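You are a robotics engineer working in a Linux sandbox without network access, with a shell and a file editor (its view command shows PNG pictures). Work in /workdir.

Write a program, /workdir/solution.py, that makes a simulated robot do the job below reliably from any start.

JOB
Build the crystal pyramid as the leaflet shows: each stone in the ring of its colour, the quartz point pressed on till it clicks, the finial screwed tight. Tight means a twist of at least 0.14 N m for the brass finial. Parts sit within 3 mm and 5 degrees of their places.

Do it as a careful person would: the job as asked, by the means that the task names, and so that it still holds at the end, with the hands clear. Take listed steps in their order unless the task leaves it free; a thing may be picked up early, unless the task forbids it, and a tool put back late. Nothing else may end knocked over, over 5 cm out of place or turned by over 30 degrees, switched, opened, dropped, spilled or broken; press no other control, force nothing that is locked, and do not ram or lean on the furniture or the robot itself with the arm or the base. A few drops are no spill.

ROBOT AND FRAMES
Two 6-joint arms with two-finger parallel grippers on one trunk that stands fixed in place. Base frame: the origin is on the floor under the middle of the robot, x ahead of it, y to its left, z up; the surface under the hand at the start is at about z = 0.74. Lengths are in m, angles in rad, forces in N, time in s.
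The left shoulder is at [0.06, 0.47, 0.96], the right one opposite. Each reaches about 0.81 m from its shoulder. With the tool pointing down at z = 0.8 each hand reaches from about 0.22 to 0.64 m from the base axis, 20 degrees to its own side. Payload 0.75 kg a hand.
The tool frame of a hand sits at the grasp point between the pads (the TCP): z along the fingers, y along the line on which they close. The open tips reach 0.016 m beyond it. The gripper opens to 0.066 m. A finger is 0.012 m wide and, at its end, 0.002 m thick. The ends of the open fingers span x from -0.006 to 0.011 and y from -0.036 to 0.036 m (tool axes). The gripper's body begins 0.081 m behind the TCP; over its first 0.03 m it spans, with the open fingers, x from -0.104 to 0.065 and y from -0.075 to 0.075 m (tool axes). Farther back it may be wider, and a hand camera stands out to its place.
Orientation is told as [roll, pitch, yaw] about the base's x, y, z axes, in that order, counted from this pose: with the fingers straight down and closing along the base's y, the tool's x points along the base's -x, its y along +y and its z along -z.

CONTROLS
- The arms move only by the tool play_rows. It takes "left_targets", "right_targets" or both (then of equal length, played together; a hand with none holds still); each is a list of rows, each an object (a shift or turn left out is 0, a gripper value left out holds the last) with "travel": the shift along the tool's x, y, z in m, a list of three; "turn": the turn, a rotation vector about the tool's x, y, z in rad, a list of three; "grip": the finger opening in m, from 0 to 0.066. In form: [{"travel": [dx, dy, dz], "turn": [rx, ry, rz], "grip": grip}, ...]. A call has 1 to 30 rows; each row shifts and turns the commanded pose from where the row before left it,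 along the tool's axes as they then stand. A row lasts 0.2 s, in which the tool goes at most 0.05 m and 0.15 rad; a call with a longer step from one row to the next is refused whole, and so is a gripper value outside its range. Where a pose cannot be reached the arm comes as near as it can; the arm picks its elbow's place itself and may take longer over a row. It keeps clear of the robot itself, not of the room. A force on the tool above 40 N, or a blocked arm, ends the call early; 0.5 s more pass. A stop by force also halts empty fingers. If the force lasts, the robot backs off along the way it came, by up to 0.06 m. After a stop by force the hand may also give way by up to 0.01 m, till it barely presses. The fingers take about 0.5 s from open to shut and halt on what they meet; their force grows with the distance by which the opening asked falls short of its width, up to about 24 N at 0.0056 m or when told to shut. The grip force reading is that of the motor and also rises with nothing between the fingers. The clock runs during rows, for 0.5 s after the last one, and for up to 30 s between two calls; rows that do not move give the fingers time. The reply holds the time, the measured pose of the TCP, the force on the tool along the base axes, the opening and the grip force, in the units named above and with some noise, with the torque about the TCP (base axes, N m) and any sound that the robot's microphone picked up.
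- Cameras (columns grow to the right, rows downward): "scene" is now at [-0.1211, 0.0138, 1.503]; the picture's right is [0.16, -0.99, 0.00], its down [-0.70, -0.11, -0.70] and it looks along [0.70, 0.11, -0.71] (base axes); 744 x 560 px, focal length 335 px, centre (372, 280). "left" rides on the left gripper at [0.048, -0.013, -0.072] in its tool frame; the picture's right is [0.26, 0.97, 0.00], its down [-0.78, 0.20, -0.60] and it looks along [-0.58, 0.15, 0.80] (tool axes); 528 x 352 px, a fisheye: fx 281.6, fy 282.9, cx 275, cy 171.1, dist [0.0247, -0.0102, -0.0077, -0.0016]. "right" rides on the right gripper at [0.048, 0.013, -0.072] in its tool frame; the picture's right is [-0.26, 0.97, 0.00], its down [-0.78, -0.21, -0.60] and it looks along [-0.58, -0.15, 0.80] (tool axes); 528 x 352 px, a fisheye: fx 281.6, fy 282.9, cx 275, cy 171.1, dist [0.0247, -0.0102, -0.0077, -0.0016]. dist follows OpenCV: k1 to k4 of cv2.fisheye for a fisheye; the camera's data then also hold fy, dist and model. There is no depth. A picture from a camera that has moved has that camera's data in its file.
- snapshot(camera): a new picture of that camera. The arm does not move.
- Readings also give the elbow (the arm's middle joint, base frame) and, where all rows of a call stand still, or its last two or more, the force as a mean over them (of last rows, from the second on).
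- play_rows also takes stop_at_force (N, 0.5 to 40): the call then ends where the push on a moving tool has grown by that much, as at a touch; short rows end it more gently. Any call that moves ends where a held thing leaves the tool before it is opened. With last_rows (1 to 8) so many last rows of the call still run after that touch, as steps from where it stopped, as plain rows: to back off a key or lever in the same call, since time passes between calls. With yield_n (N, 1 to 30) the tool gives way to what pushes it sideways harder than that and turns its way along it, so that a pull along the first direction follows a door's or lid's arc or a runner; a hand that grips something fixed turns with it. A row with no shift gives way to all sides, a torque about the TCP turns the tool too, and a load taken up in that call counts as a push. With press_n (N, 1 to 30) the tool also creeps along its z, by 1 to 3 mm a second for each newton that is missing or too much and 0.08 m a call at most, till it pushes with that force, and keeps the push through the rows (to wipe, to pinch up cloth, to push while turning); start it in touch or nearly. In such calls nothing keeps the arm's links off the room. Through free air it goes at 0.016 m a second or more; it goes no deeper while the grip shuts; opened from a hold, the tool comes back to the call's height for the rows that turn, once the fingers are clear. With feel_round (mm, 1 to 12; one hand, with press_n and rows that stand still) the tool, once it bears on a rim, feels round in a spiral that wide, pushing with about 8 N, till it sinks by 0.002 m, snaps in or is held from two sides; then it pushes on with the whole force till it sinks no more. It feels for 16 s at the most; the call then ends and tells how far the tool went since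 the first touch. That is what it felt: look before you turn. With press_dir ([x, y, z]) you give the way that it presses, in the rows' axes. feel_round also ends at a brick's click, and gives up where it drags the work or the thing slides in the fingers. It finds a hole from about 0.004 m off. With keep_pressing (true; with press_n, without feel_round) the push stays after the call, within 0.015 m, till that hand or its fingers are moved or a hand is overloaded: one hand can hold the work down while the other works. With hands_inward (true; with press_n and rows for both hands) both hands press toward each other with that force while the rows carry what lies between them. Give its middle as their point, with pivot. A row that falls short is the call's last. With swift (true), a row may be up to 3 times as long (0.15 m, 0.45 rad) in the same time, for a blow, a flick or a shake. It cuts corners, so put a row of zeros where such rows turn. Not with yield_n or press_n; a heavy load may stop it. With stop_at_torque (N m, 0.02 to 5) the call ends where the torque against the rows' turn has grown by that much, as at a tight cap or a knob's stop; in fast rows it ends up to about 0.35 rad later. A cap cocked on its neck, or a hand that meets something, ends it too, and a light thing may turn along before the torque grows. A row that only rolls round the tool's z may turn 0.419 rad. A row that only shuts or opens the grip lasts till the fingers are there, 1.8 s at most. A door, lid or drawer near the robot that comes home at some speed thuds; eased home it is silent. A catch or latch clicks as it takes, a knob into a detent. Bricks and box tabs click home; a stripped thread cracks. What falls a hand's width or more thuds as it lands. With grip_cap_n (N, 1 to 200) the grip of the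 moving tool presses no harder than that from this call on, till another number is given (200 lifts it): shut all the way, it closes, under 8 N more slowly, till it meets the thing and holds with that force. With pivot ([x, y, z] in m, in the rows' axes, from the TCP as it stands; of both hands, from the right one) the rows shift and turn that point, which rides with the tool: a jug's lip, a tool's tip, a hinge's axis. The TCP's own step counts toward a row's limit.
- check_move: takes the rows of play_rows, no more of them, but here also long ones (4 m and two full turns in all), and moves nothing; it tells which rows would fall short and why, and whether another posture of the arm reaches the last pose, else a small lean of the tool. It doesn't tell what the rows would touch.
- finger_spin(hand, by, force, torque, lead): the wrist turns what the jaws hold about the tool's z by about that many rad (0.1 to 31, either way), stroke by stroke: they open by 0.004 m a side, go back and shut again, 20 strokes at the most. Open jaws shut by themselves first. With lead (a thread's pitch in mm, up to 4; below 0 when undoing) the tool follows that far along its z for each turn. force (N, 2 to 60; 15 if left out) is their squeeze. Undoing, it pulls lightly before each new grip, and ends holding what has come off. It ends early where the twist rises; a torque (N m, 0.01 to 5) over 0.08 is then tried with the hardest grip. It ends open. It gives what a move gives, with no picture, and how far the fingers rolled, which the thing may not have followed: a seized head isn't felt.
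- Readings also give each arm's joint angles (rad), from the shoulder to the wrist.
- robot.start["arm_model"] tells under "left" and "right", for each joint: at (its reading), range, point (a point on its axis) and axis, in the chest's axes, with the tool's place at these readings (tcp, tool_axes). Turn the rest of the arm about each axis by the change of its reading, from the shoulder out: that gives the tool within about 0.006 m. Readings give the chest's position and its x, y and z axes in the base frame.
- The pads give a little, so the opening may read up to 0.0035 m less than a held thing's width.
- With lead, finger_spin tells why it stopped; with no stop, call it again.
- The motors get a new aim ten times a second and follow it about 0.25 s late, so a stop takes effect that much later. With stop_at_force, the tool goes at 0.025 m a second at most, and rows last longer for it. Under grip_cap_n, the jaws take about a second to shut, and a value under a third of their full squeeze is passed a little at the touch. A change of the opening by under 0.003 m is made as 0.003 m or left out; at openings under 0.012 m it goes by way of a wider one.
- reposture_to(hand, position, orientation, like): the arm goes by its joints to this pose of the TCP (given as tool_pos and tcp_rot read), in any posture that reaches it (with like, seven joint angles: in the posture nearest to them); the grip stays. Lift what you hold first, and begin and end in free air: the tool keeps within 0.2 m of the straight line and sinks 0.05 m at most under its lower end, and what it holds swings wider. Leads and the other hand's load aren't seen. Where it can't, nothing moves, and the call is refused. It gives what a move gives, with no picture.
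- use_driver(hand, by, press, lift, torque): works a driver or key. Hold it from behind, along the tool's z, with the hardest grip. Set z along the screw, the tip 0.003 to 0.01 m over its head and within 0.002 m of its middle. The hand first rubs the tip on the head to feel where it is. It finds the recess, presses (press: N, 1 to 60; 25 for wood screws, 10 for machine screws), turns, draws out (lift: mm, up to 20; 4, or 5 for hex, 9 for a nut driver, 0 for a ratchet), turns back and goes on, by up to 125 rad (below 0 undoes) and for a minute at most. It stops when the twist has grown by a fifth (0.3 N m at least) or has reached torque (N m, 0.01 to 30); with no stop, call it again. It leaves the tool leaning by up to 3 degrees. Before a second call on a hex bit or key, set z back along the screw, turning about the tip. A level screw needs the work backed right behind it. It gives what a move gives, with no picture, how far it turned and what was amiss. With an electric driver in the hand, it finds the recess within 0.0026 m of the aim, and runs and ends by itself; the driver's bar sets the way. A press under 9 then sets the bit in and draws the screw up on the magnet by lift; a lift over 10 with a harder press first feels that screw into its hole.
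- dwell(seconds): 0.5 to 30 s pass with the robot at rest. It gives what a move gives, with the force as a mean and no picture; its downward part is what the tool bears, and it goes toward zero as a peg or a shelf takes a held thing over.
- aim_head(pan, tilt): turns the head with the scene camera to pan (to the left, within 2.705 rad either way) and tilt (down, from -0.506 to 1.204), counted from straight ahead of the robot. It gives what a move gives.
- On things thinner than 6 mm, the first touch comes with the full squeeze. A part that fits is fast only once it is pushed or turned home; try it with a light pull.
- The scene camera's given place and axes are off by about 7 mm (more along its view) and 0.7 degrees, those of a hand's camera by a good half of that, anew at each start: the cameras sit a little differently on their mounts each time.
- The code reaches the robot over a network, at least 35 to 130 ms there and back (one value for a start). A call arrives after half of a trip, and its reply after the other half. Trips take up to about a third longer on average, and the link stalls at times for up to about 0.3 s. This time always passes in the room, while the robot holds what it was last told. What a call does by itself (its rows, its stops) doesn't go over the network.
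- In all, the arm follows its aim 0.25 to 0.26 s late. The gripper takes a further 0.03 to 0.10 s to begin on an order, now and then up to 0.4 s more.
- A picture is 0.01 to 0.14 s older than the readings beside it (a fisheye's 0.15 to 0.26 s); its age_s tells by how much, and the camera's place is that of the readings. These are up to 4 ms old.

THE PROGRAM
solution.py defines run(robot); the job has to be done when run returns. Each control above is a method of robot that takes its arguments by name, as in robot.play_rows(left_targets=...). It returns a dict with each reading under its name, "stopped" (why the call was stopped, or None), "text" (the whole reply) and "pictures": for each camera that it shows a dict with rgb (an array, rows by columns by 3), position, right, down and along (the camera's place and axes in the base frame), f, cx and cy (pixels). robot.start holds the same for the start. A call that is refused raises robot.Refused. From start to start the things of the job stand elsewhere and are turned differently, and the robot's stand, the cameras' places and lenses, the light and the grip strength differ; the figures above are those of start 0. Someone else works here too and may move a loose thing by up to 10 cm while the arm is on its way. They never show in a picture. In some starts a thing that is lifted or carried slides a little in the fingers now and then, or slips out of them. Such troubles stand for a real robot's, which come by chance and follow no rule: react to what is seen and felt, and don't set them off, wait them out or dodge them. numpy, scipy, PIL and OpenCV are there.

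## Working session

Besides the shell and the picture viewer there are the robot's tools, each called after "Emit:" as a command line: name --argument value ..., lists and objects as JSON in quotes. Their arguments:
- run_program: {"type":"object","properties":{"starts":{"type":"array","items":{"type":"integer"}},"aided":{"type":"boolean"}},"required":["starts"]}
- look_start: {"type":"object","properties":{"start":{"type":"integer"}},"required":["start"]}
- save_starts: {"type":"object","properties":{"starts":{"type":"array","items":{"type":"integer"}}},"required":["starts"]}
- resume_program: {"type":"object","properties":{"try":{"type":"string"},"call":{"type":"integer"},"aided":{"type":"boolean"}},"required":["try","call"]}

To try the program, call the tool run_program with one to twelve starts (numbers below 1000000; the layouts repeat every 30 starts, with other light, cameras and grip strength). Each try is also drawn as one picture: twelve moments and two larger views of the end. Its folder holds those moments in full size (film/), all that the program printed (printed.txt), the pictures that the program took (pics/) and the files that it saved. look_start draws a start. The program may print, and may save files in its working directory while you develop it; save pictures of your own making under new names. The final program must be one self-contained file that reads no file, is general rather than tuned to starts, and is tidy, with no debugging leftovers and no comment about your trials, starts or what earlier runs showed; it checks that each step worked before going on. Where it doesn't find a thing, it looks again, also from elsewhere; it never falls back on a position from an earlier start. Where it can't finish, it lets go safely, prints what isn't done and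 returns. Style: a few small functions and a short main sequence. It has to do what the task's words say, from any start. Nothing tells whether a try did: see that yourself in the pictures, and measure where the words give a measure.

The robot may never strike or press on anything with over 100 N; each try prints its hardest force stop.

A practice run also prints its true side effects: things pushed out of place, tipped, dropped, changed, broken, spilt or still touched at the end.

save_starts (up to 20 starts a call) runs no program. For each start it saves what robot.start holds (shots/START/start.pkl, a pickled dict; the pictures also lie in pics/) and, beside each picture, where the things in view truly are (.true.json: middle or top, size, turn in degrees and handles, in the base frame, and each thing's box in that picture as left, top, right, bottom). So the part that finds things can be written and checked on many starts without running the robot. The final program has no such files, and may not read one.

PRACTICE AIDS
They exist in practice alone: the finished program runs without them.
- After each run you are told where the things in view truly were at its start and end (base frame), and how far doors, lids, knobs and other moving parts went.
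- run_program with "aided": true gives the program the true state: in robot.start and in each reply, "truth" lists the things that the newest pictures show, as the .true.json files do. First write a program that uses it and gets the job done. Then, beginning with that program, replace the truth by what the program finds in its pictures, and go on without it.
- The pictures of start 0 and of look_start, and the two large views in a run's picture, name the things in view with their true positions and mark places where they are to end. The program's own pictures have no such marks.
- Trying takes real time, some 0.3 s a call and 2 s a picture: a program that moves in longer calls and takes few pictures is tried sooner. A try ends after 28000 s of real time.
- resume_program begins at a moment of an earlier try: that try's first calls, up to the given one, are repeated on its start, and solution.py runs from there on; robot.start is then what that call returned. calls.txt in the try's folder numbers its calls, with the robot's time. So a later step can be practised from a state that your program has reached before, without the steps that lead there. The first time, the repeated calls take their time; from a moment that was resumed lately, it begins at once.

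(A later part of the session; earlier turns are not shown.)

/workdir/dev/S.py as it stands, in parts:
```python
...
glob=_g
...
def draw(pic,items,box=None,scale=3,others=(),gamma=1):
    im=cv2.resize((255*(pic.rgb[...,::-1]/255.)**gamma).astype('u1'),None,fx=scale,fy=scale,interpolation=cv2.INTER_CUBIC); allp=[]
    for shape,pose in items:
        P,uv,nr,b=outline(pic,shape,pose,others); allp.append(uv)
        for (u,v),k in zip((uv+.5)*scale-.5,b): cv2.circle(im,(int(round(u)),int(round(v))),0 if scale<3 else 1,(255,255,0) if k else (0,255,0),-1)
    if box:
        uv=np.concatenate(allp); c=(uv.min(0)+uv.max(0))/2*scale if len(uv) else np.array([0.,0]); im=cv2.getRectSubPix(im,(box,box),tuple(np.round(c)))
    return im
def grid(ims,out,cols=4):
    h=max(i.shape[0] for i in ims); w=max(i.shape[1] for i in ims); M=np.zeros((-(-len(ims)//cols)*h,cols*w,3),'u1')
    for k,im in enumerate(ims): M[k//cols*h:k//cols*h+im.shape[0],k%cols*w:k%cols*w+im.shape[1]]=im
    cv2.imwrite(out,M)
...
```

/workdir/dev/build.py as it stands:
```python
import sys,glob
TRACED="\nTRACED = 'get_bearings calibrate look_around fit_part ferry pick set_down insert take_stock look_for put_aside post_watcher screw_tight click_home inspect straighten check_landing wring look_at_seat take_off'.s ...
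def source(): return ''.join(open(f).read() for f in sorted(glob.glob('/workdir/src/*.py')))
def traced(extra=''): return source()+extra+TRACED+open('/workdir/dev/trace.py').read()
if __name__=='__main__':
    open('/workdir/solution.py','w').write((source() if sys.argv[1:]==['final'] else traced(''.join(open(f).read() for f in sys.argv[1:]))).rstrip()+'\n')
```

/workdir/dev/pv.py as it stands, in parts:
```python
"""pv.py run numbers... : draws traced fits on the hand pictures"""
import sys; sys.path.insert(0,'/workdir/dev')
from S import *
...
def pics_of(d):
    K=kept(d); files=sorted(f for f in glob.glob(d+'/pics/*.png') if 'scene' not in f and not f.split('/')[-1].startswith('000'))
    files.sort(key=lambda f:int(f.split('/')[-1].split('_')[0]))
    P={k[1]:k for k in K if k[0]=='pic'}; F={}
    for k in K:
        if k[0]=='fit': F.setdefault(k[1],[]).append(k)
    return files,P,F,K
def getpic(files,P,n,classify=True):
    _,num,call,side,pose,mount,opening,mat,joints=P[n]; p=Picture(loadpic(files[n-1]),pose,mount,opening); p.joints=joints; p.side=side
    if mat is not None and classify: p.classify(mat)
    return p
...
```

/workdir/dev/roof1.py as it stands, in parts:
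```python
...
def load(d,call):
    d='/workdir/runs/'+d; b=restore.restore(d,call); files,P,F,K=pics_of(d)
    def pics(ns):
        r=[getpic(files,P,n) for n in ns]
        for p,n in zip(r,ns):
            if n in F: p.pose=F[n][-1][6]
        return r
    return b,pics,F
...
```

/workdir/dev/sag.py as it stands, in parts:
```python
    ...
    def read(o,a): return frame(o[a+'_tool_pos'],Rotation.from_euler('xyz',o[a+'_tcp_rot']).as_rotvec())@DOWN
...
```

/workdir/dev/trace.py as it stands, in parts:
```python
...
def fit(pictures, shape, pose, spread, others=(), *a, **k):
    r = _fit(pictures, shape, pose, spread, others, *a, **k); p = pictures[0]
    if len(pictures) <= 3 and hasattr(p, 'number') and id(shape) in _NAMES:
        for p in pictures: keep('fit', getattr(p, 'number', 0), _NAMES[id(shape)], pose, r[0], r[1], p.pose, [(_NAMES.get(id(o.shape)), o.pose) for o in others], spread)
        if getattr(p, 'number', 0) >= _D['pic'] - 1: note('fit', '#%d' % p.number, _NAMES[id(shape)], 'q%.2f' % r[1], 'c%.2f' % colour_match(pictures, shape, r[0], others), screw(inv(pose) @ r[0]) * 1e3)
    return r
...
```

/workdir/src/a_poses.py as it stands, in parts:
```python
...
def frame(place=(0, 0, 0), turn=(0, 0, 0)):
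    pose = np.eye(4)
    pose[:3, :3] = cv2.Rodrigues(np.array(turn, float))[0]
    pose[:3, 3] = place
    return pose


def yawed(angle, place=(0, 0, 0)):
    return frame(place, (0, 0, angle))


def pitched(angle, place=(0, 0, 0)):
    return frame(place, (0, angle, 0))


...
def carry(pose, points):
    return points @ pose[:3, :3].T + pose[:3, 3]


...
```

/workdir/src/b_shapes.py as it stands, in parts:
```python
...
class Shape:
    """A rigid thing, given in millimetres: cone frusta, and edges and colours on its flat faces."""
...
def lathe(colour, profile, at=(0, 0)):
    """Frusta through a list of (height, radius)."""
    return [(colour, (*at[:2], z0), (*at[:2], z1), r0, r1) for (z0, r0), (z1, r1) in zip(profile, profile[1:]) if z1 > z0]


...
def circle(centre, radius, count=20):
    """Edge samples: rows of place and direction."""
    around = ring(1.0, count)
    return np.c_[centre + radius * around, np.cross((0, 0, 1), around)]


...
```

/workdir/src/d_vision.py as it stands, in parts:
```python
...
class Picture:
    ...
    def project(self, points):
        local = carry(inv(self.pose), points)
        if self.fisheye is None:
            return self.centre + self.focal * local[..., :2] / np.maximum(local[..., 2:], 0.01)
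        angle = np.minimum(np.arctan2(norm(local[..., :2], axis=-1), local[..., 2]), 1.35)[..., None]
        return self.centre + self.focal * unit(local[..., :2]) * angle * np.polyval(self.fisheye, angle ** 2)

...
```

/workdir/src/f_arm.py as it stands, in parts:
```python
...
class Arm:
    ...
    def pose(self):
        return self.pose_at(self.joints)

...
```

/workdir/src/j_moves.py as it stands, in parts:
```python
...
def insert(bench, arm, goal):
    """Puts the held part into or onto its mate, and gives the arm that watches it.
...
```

View /tmp/v.png

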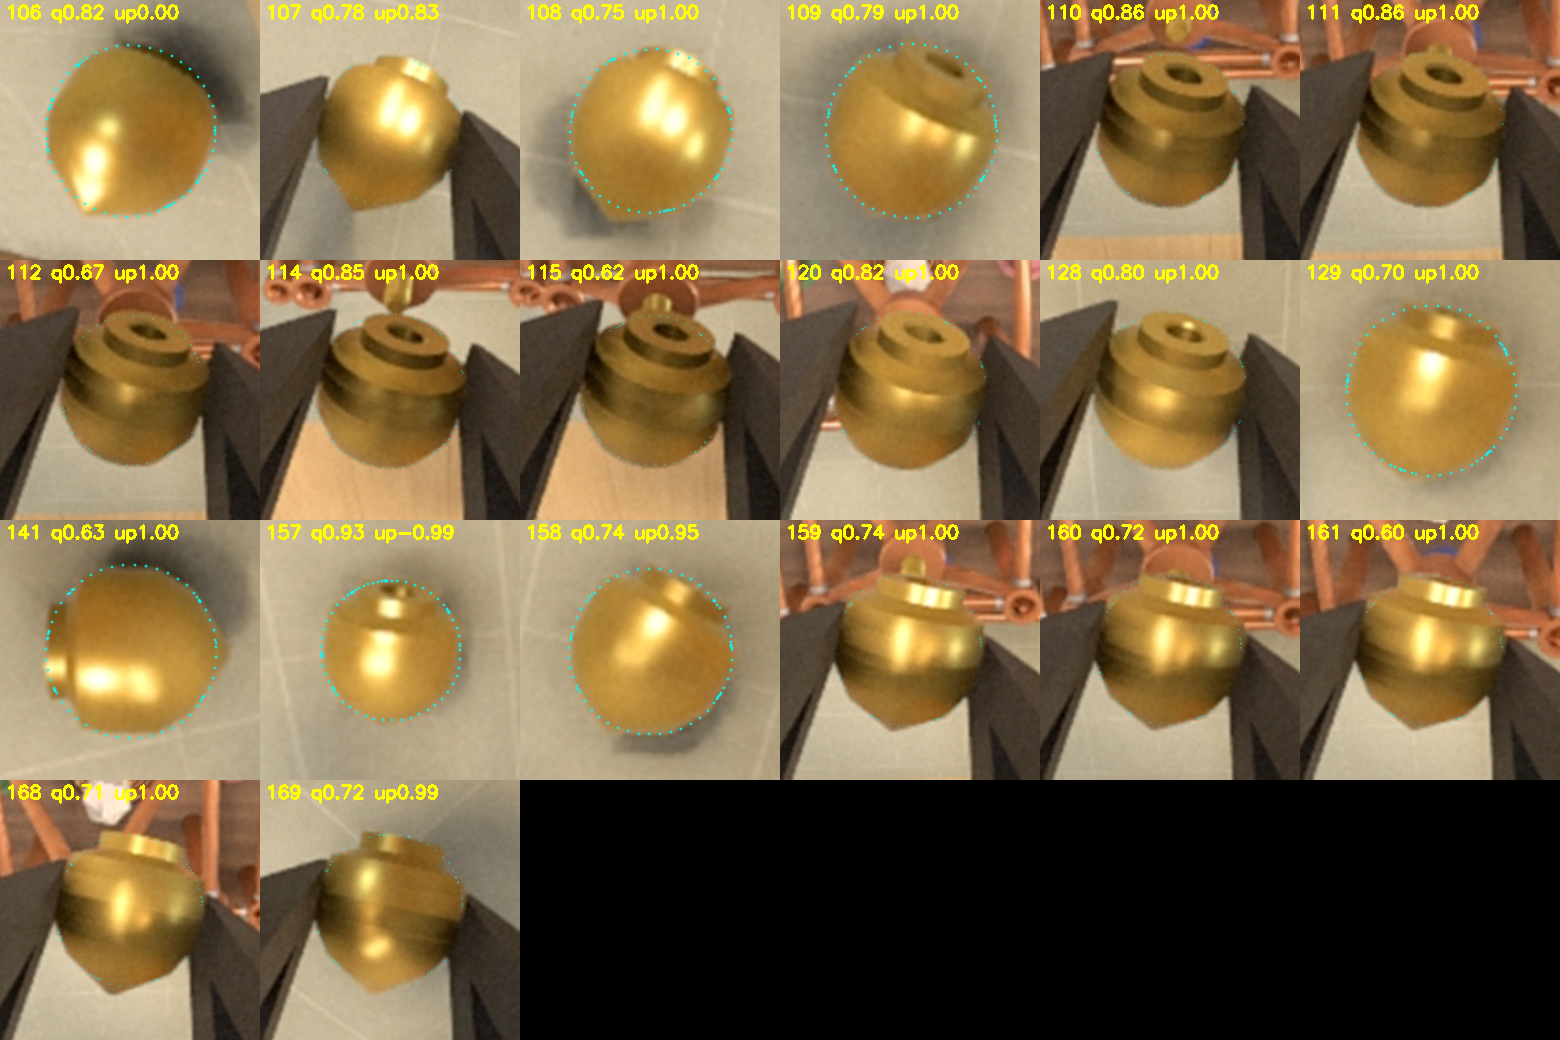

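```bash
cd /workdir; python3 - <<'E'
import json,glob
for f in glob.glob('shots/*/pics/*.true.json')[:40]:
    t=json.load(open(f)); L=t if isinstance(t,list) else list(t.values())[0]
    r=[x for x in L if 'finial' in str(x)]
    if r: print(r[0]); break
E
cat > /tmp/a.py <<'E'
import sys; sys.path.insert(0,'/workdir/dev')
from pv import *
files,P,F,K=pics_of('/workdir/runs/021_start166'); ims=[]
files=files[len(files)-len(P):]
for n in [int(a) for a in sys.argv[1:]]:
    p=getpic(files,P,n,False); fs=[f for f in F.get(n,[])+F.get(n+1,[]) if f[2]=='FINIAL']
    best=max(fs,key=lambda f:f[5]); c=carry(best[4],np.array([0,0,0.013])); d=norm(p.pose[:3,3]-c); uv=p.project(c[None])[0]
    sc=11*d/0.282
    M=np.array([[sc,0,195-sc*uv[0]],[0,sc,195-sc*uv[1]]]); im=cv2.warpAffine((255*(p.rgb[...,::-1]/255.)**0.8).astype('u1'),M,(390,390),flags=cv2.INTER_CUBIC)
    cv2.putText(im,'%d d%.0f'%(n,d*1e3),(5,18),0,0.6,(0,255,255),2); ims.append(im)
grid(ims,'/tmp/v.png',4)
E
python3 /tmp/a.py 141 160 169 111 184 186 200 218 235 237 257 260
```

```text
Traceback (most recent call last):
  File "<stdin>", line 4, in <module>
TypeError: 'float' object is not iterable
```

View /tmp/v.png

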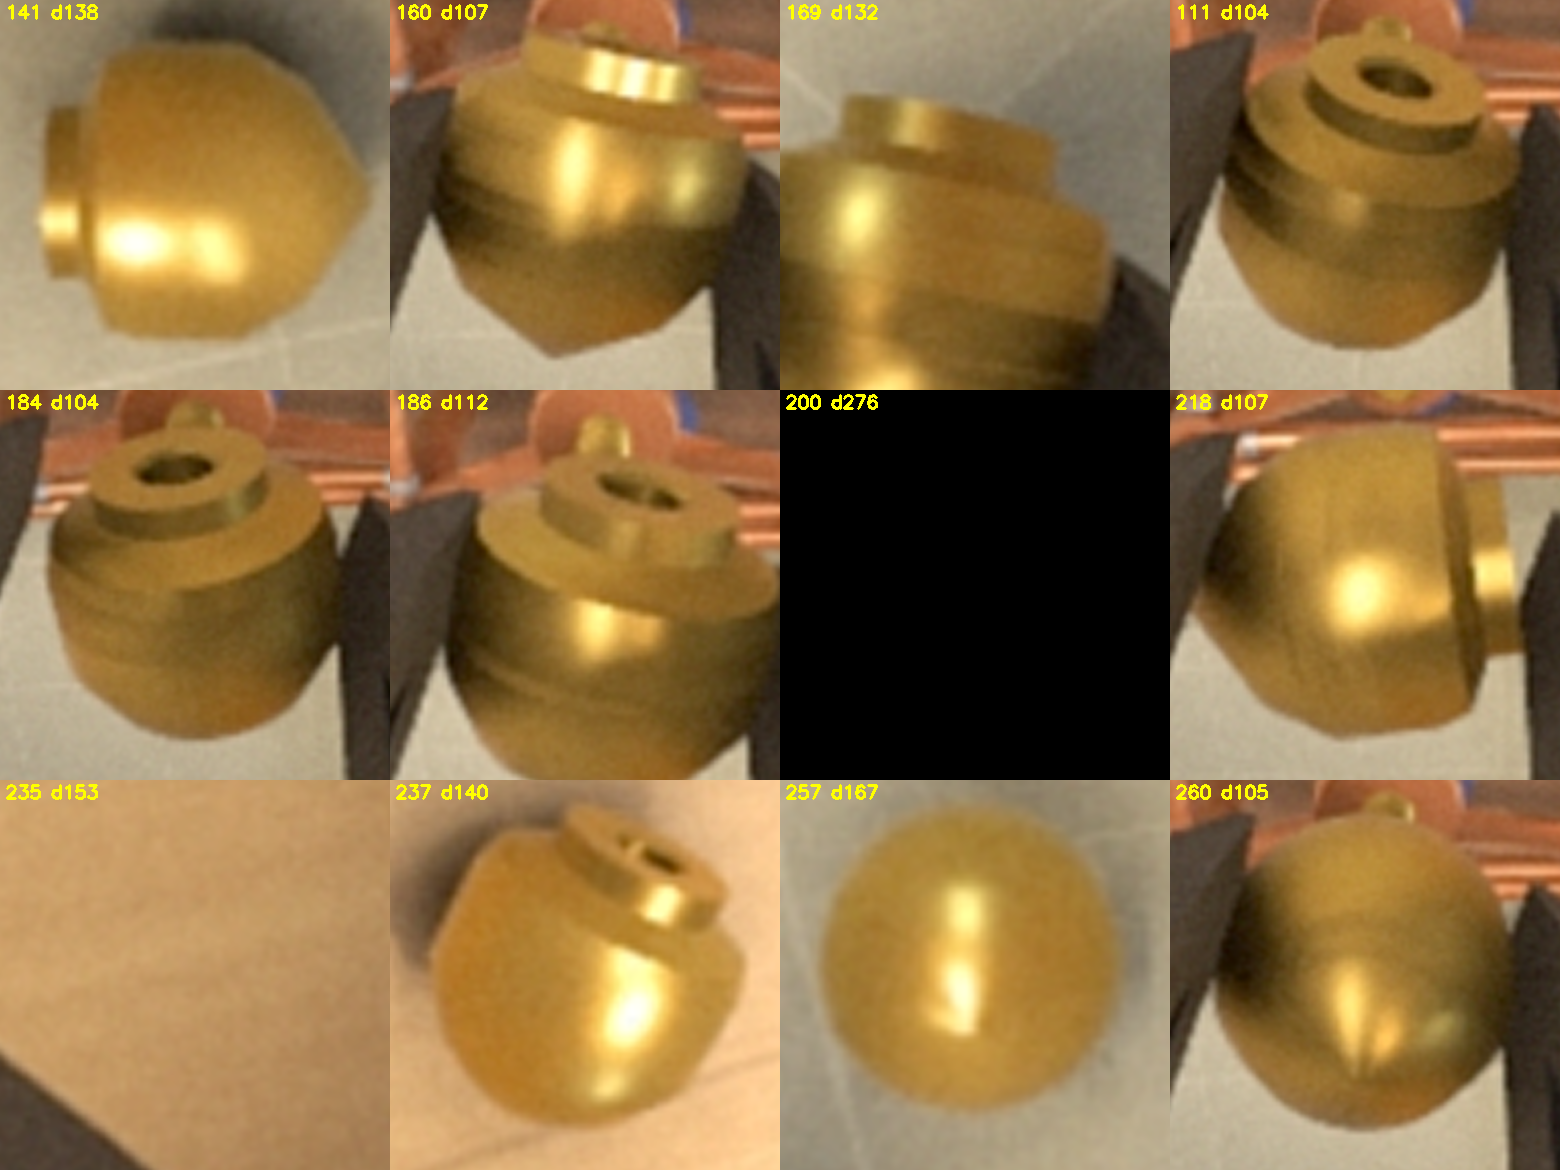

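```bash
cd /workdir; grep -h -o '"name": "[a-z ]*finial[^}]*}' shots/*/pics/*.true.json | head -2; python3 - <<'E'
import json,glob
for f in glob.glob('/workdir/shots/*/pics/*.true.json'):
    s=open(f).read()
    if 'finial' in s: k=s.index('finial'); print(' '.join(s[k-30:k+400].split())); break
E
cat > dev/fin1.py <<'E'
import sys; sys.path.insert(0,'/workdir/dev')
from pv import *
files,P,F,K=pics_of('/workdir/runs/021_start166'); files=files[len(files)-len(P):]
def prof(x): return Shape(lathe('brass',[(0,x[0]),(x[1],x[0]),(x[2],x[3]),(x[4],x[5]),(x[6],x[7]),(x[8],0.3)]),[circle(np.zeros(3),3,10)][:0])
def sphere(n):
    k=np.arange(n)+0.5; return [yawed(2.39996*i)@pitched(np.arccos(1-2*i/n)) for i in k]
x0=np.array([8,4,6,12.5,17,14,24,10,30.]); sh=prof(x0); mid=frame((0,0,0.0145))
data=[]
for n in (141,160,169,111,184,218,237,106,107,108,109,158,129,257,260):
    p=getpic(files,P,n); best=max([f for f in F[n] if f[2]=='FINIAL'],key=lambda f:f[5]); p.pose=best[6]; c=carry(best[4],np.array([0,0,0.013]))
    t=time.time(); fs=[fit([p],sh,frame(c)@R@inv(mid),[0.003]*3+[0.4,0.4,0.1],(),(6,4,3,2,2),mid) for R in sphere(40)]
    fs.sort(key=lambda r:-r[1]); data.append((p,fs[0][0])); print(n,'%.1fs'%(time.time()-t),'old %.2f'%best[5],*['%.2f/%.2f'%(r[1],r[0][2,2]) for r in fs[:8]])
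pickle.dump([(n[1],n[0].pose) for n in data],open('/tmp/fin.pkl','wb'))
grid([draw(p,[(sh,T)],260,3 if norm(p.pose[:3,3]-T[:3,3])>0.13 else 2,gamma=0.8) for p,T in data],'/tmp/v.png',5)
E
python3 dev/fin1.py
```

```text
141 0.9s old 0.63 0.81/-0.09 0.78/-0.61 0.78/0.99 0.77/0.57 0.75/0.63 0.74/0.90 0.74/-0.87 0.74/-0.93
160 0.7s old 0.72 0.79/0.15 0.73/0.20 0.73/-0.77 0.73/-0.08 0.71/-0.48 0.71/-0.95 0.70/0.94 0.70/0.88
169 1.1s old 0.72 0.74/0.05 0.74/-0.50 0.72/-0.99 0.70/-0.80 0.68/-0.53 0.67/0.04 0.66/-0.42 0.66/0.88
111 0.9s old 0.86 0.85/-0.90 0.84/0.82 0.84/0.83 0.84/0.76 0.83/0.15 0.80/0.96 0.79/-0.71 0.79/-0.04
184 0.6s old 0.77 0.88/-0.53 0.84/-0.94 0.82/-0.39 0.82/0.77 0.81/-0.98 0.80/0.82 0.80/0.18 0.79/0.77
218 1.0s old 0.70 0.78/-0.79 0.76/0.33 0.75/0.84 0.73/-0.39 0.71/-0.48 0.71/0.87 0.71/-0.86 0.70/-0.32
237 0.8s old 0.82 0.87/-0.16 0.79/0.71 0.79/0.96 0.78/-0.93 0.77/0.89 0.74/0.28 0.74/0.95 0.74/-0.81
106 1.0s old 0.82 0.87/0.25 0.86/0.59 0.86/-0.20 0.86/0.30 0.83/1.00 0.83/0.59 0.78/0.94 0.78/0.43
107 0.7s old 0.78 0.82/0.87 0.78/0.95 0.78/0.68 0.76/-0.67 0.75/-0.91 0.75/0.90 0.75/0.92 0.75/0.05
108 0.9s old 0.75 0.86/-0.41 0.86/0.05 0.85/-0.86 0.84/-0.81 0.84/0.89 0.82/-1.00 0.76/0.85 0.76/0.76
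109 0.6s old 0.79 0.86/-0.79 0.86/-0.01 0.81/0.96 0.80/-0.44 0.80/-0.87 0.80/0.83 0.80/-0.94 0.79/0.29
158 0.6s old 0.74 0.78/0.95 0.77/-0.10 0.76/0.91 0.75/-0.77 0.73/0.72 0.73/-0.77 0.71/0.44 0.71/-0.98
129 1.1s old 0.70 0.81/0.98 0.80/-0.99 0.79/0.91 0.78/0.88 0.77/0.82 0.77/0.75 0.77/-0.94 0.77/-0.10
257 0.6s old 0.79 0.93/-0.87 0.93/0.87 0.92/1.00 0.92/-0.95 0.91/-0.57 0.90/0.88 0.90/0.76 0.89/0.90
260 0.6s old 0.87 0.86/0.96 0.86/0.78 0.85/0.78 0.85/-0.70 0.83/0.79 0.82/0.96 0.81/-0.47 0.78/0.40
```

View /tmp/v.png

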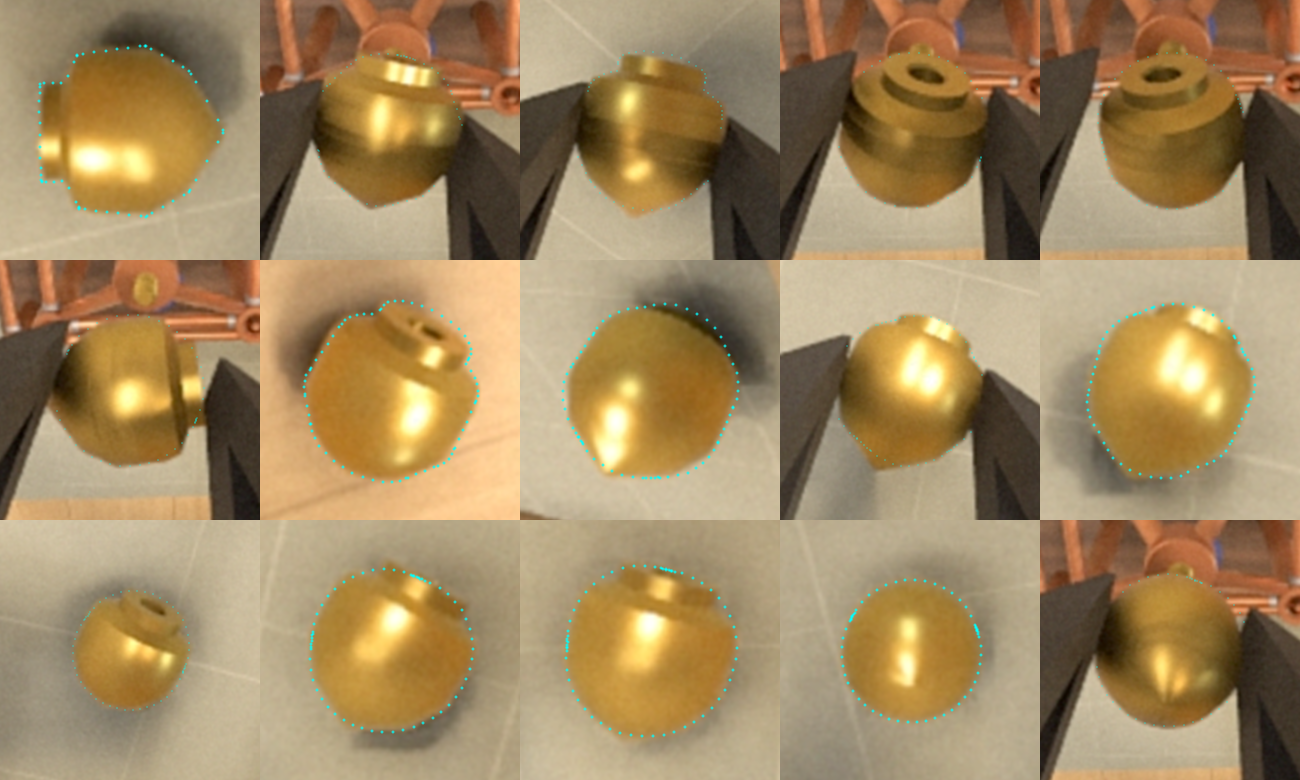

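```bash
cd /workdir && wc -l src/*.py && python3 dev/build.py final && wc -l solution.py
```

```text
    90 src/a_poses.py
   167 src/b_shapes.py
   112 src/c_kit.py
   214 src/d_vision.py
   123 src/e_survey.py
   196 src/f_arm.py
    76 src/g_calib.py
   234 src/h_bench.py
   166 src/i_plan.py
   313 src/j_moves.py
   222 src/k_job.py
  1913 total
1913 solution.py
```

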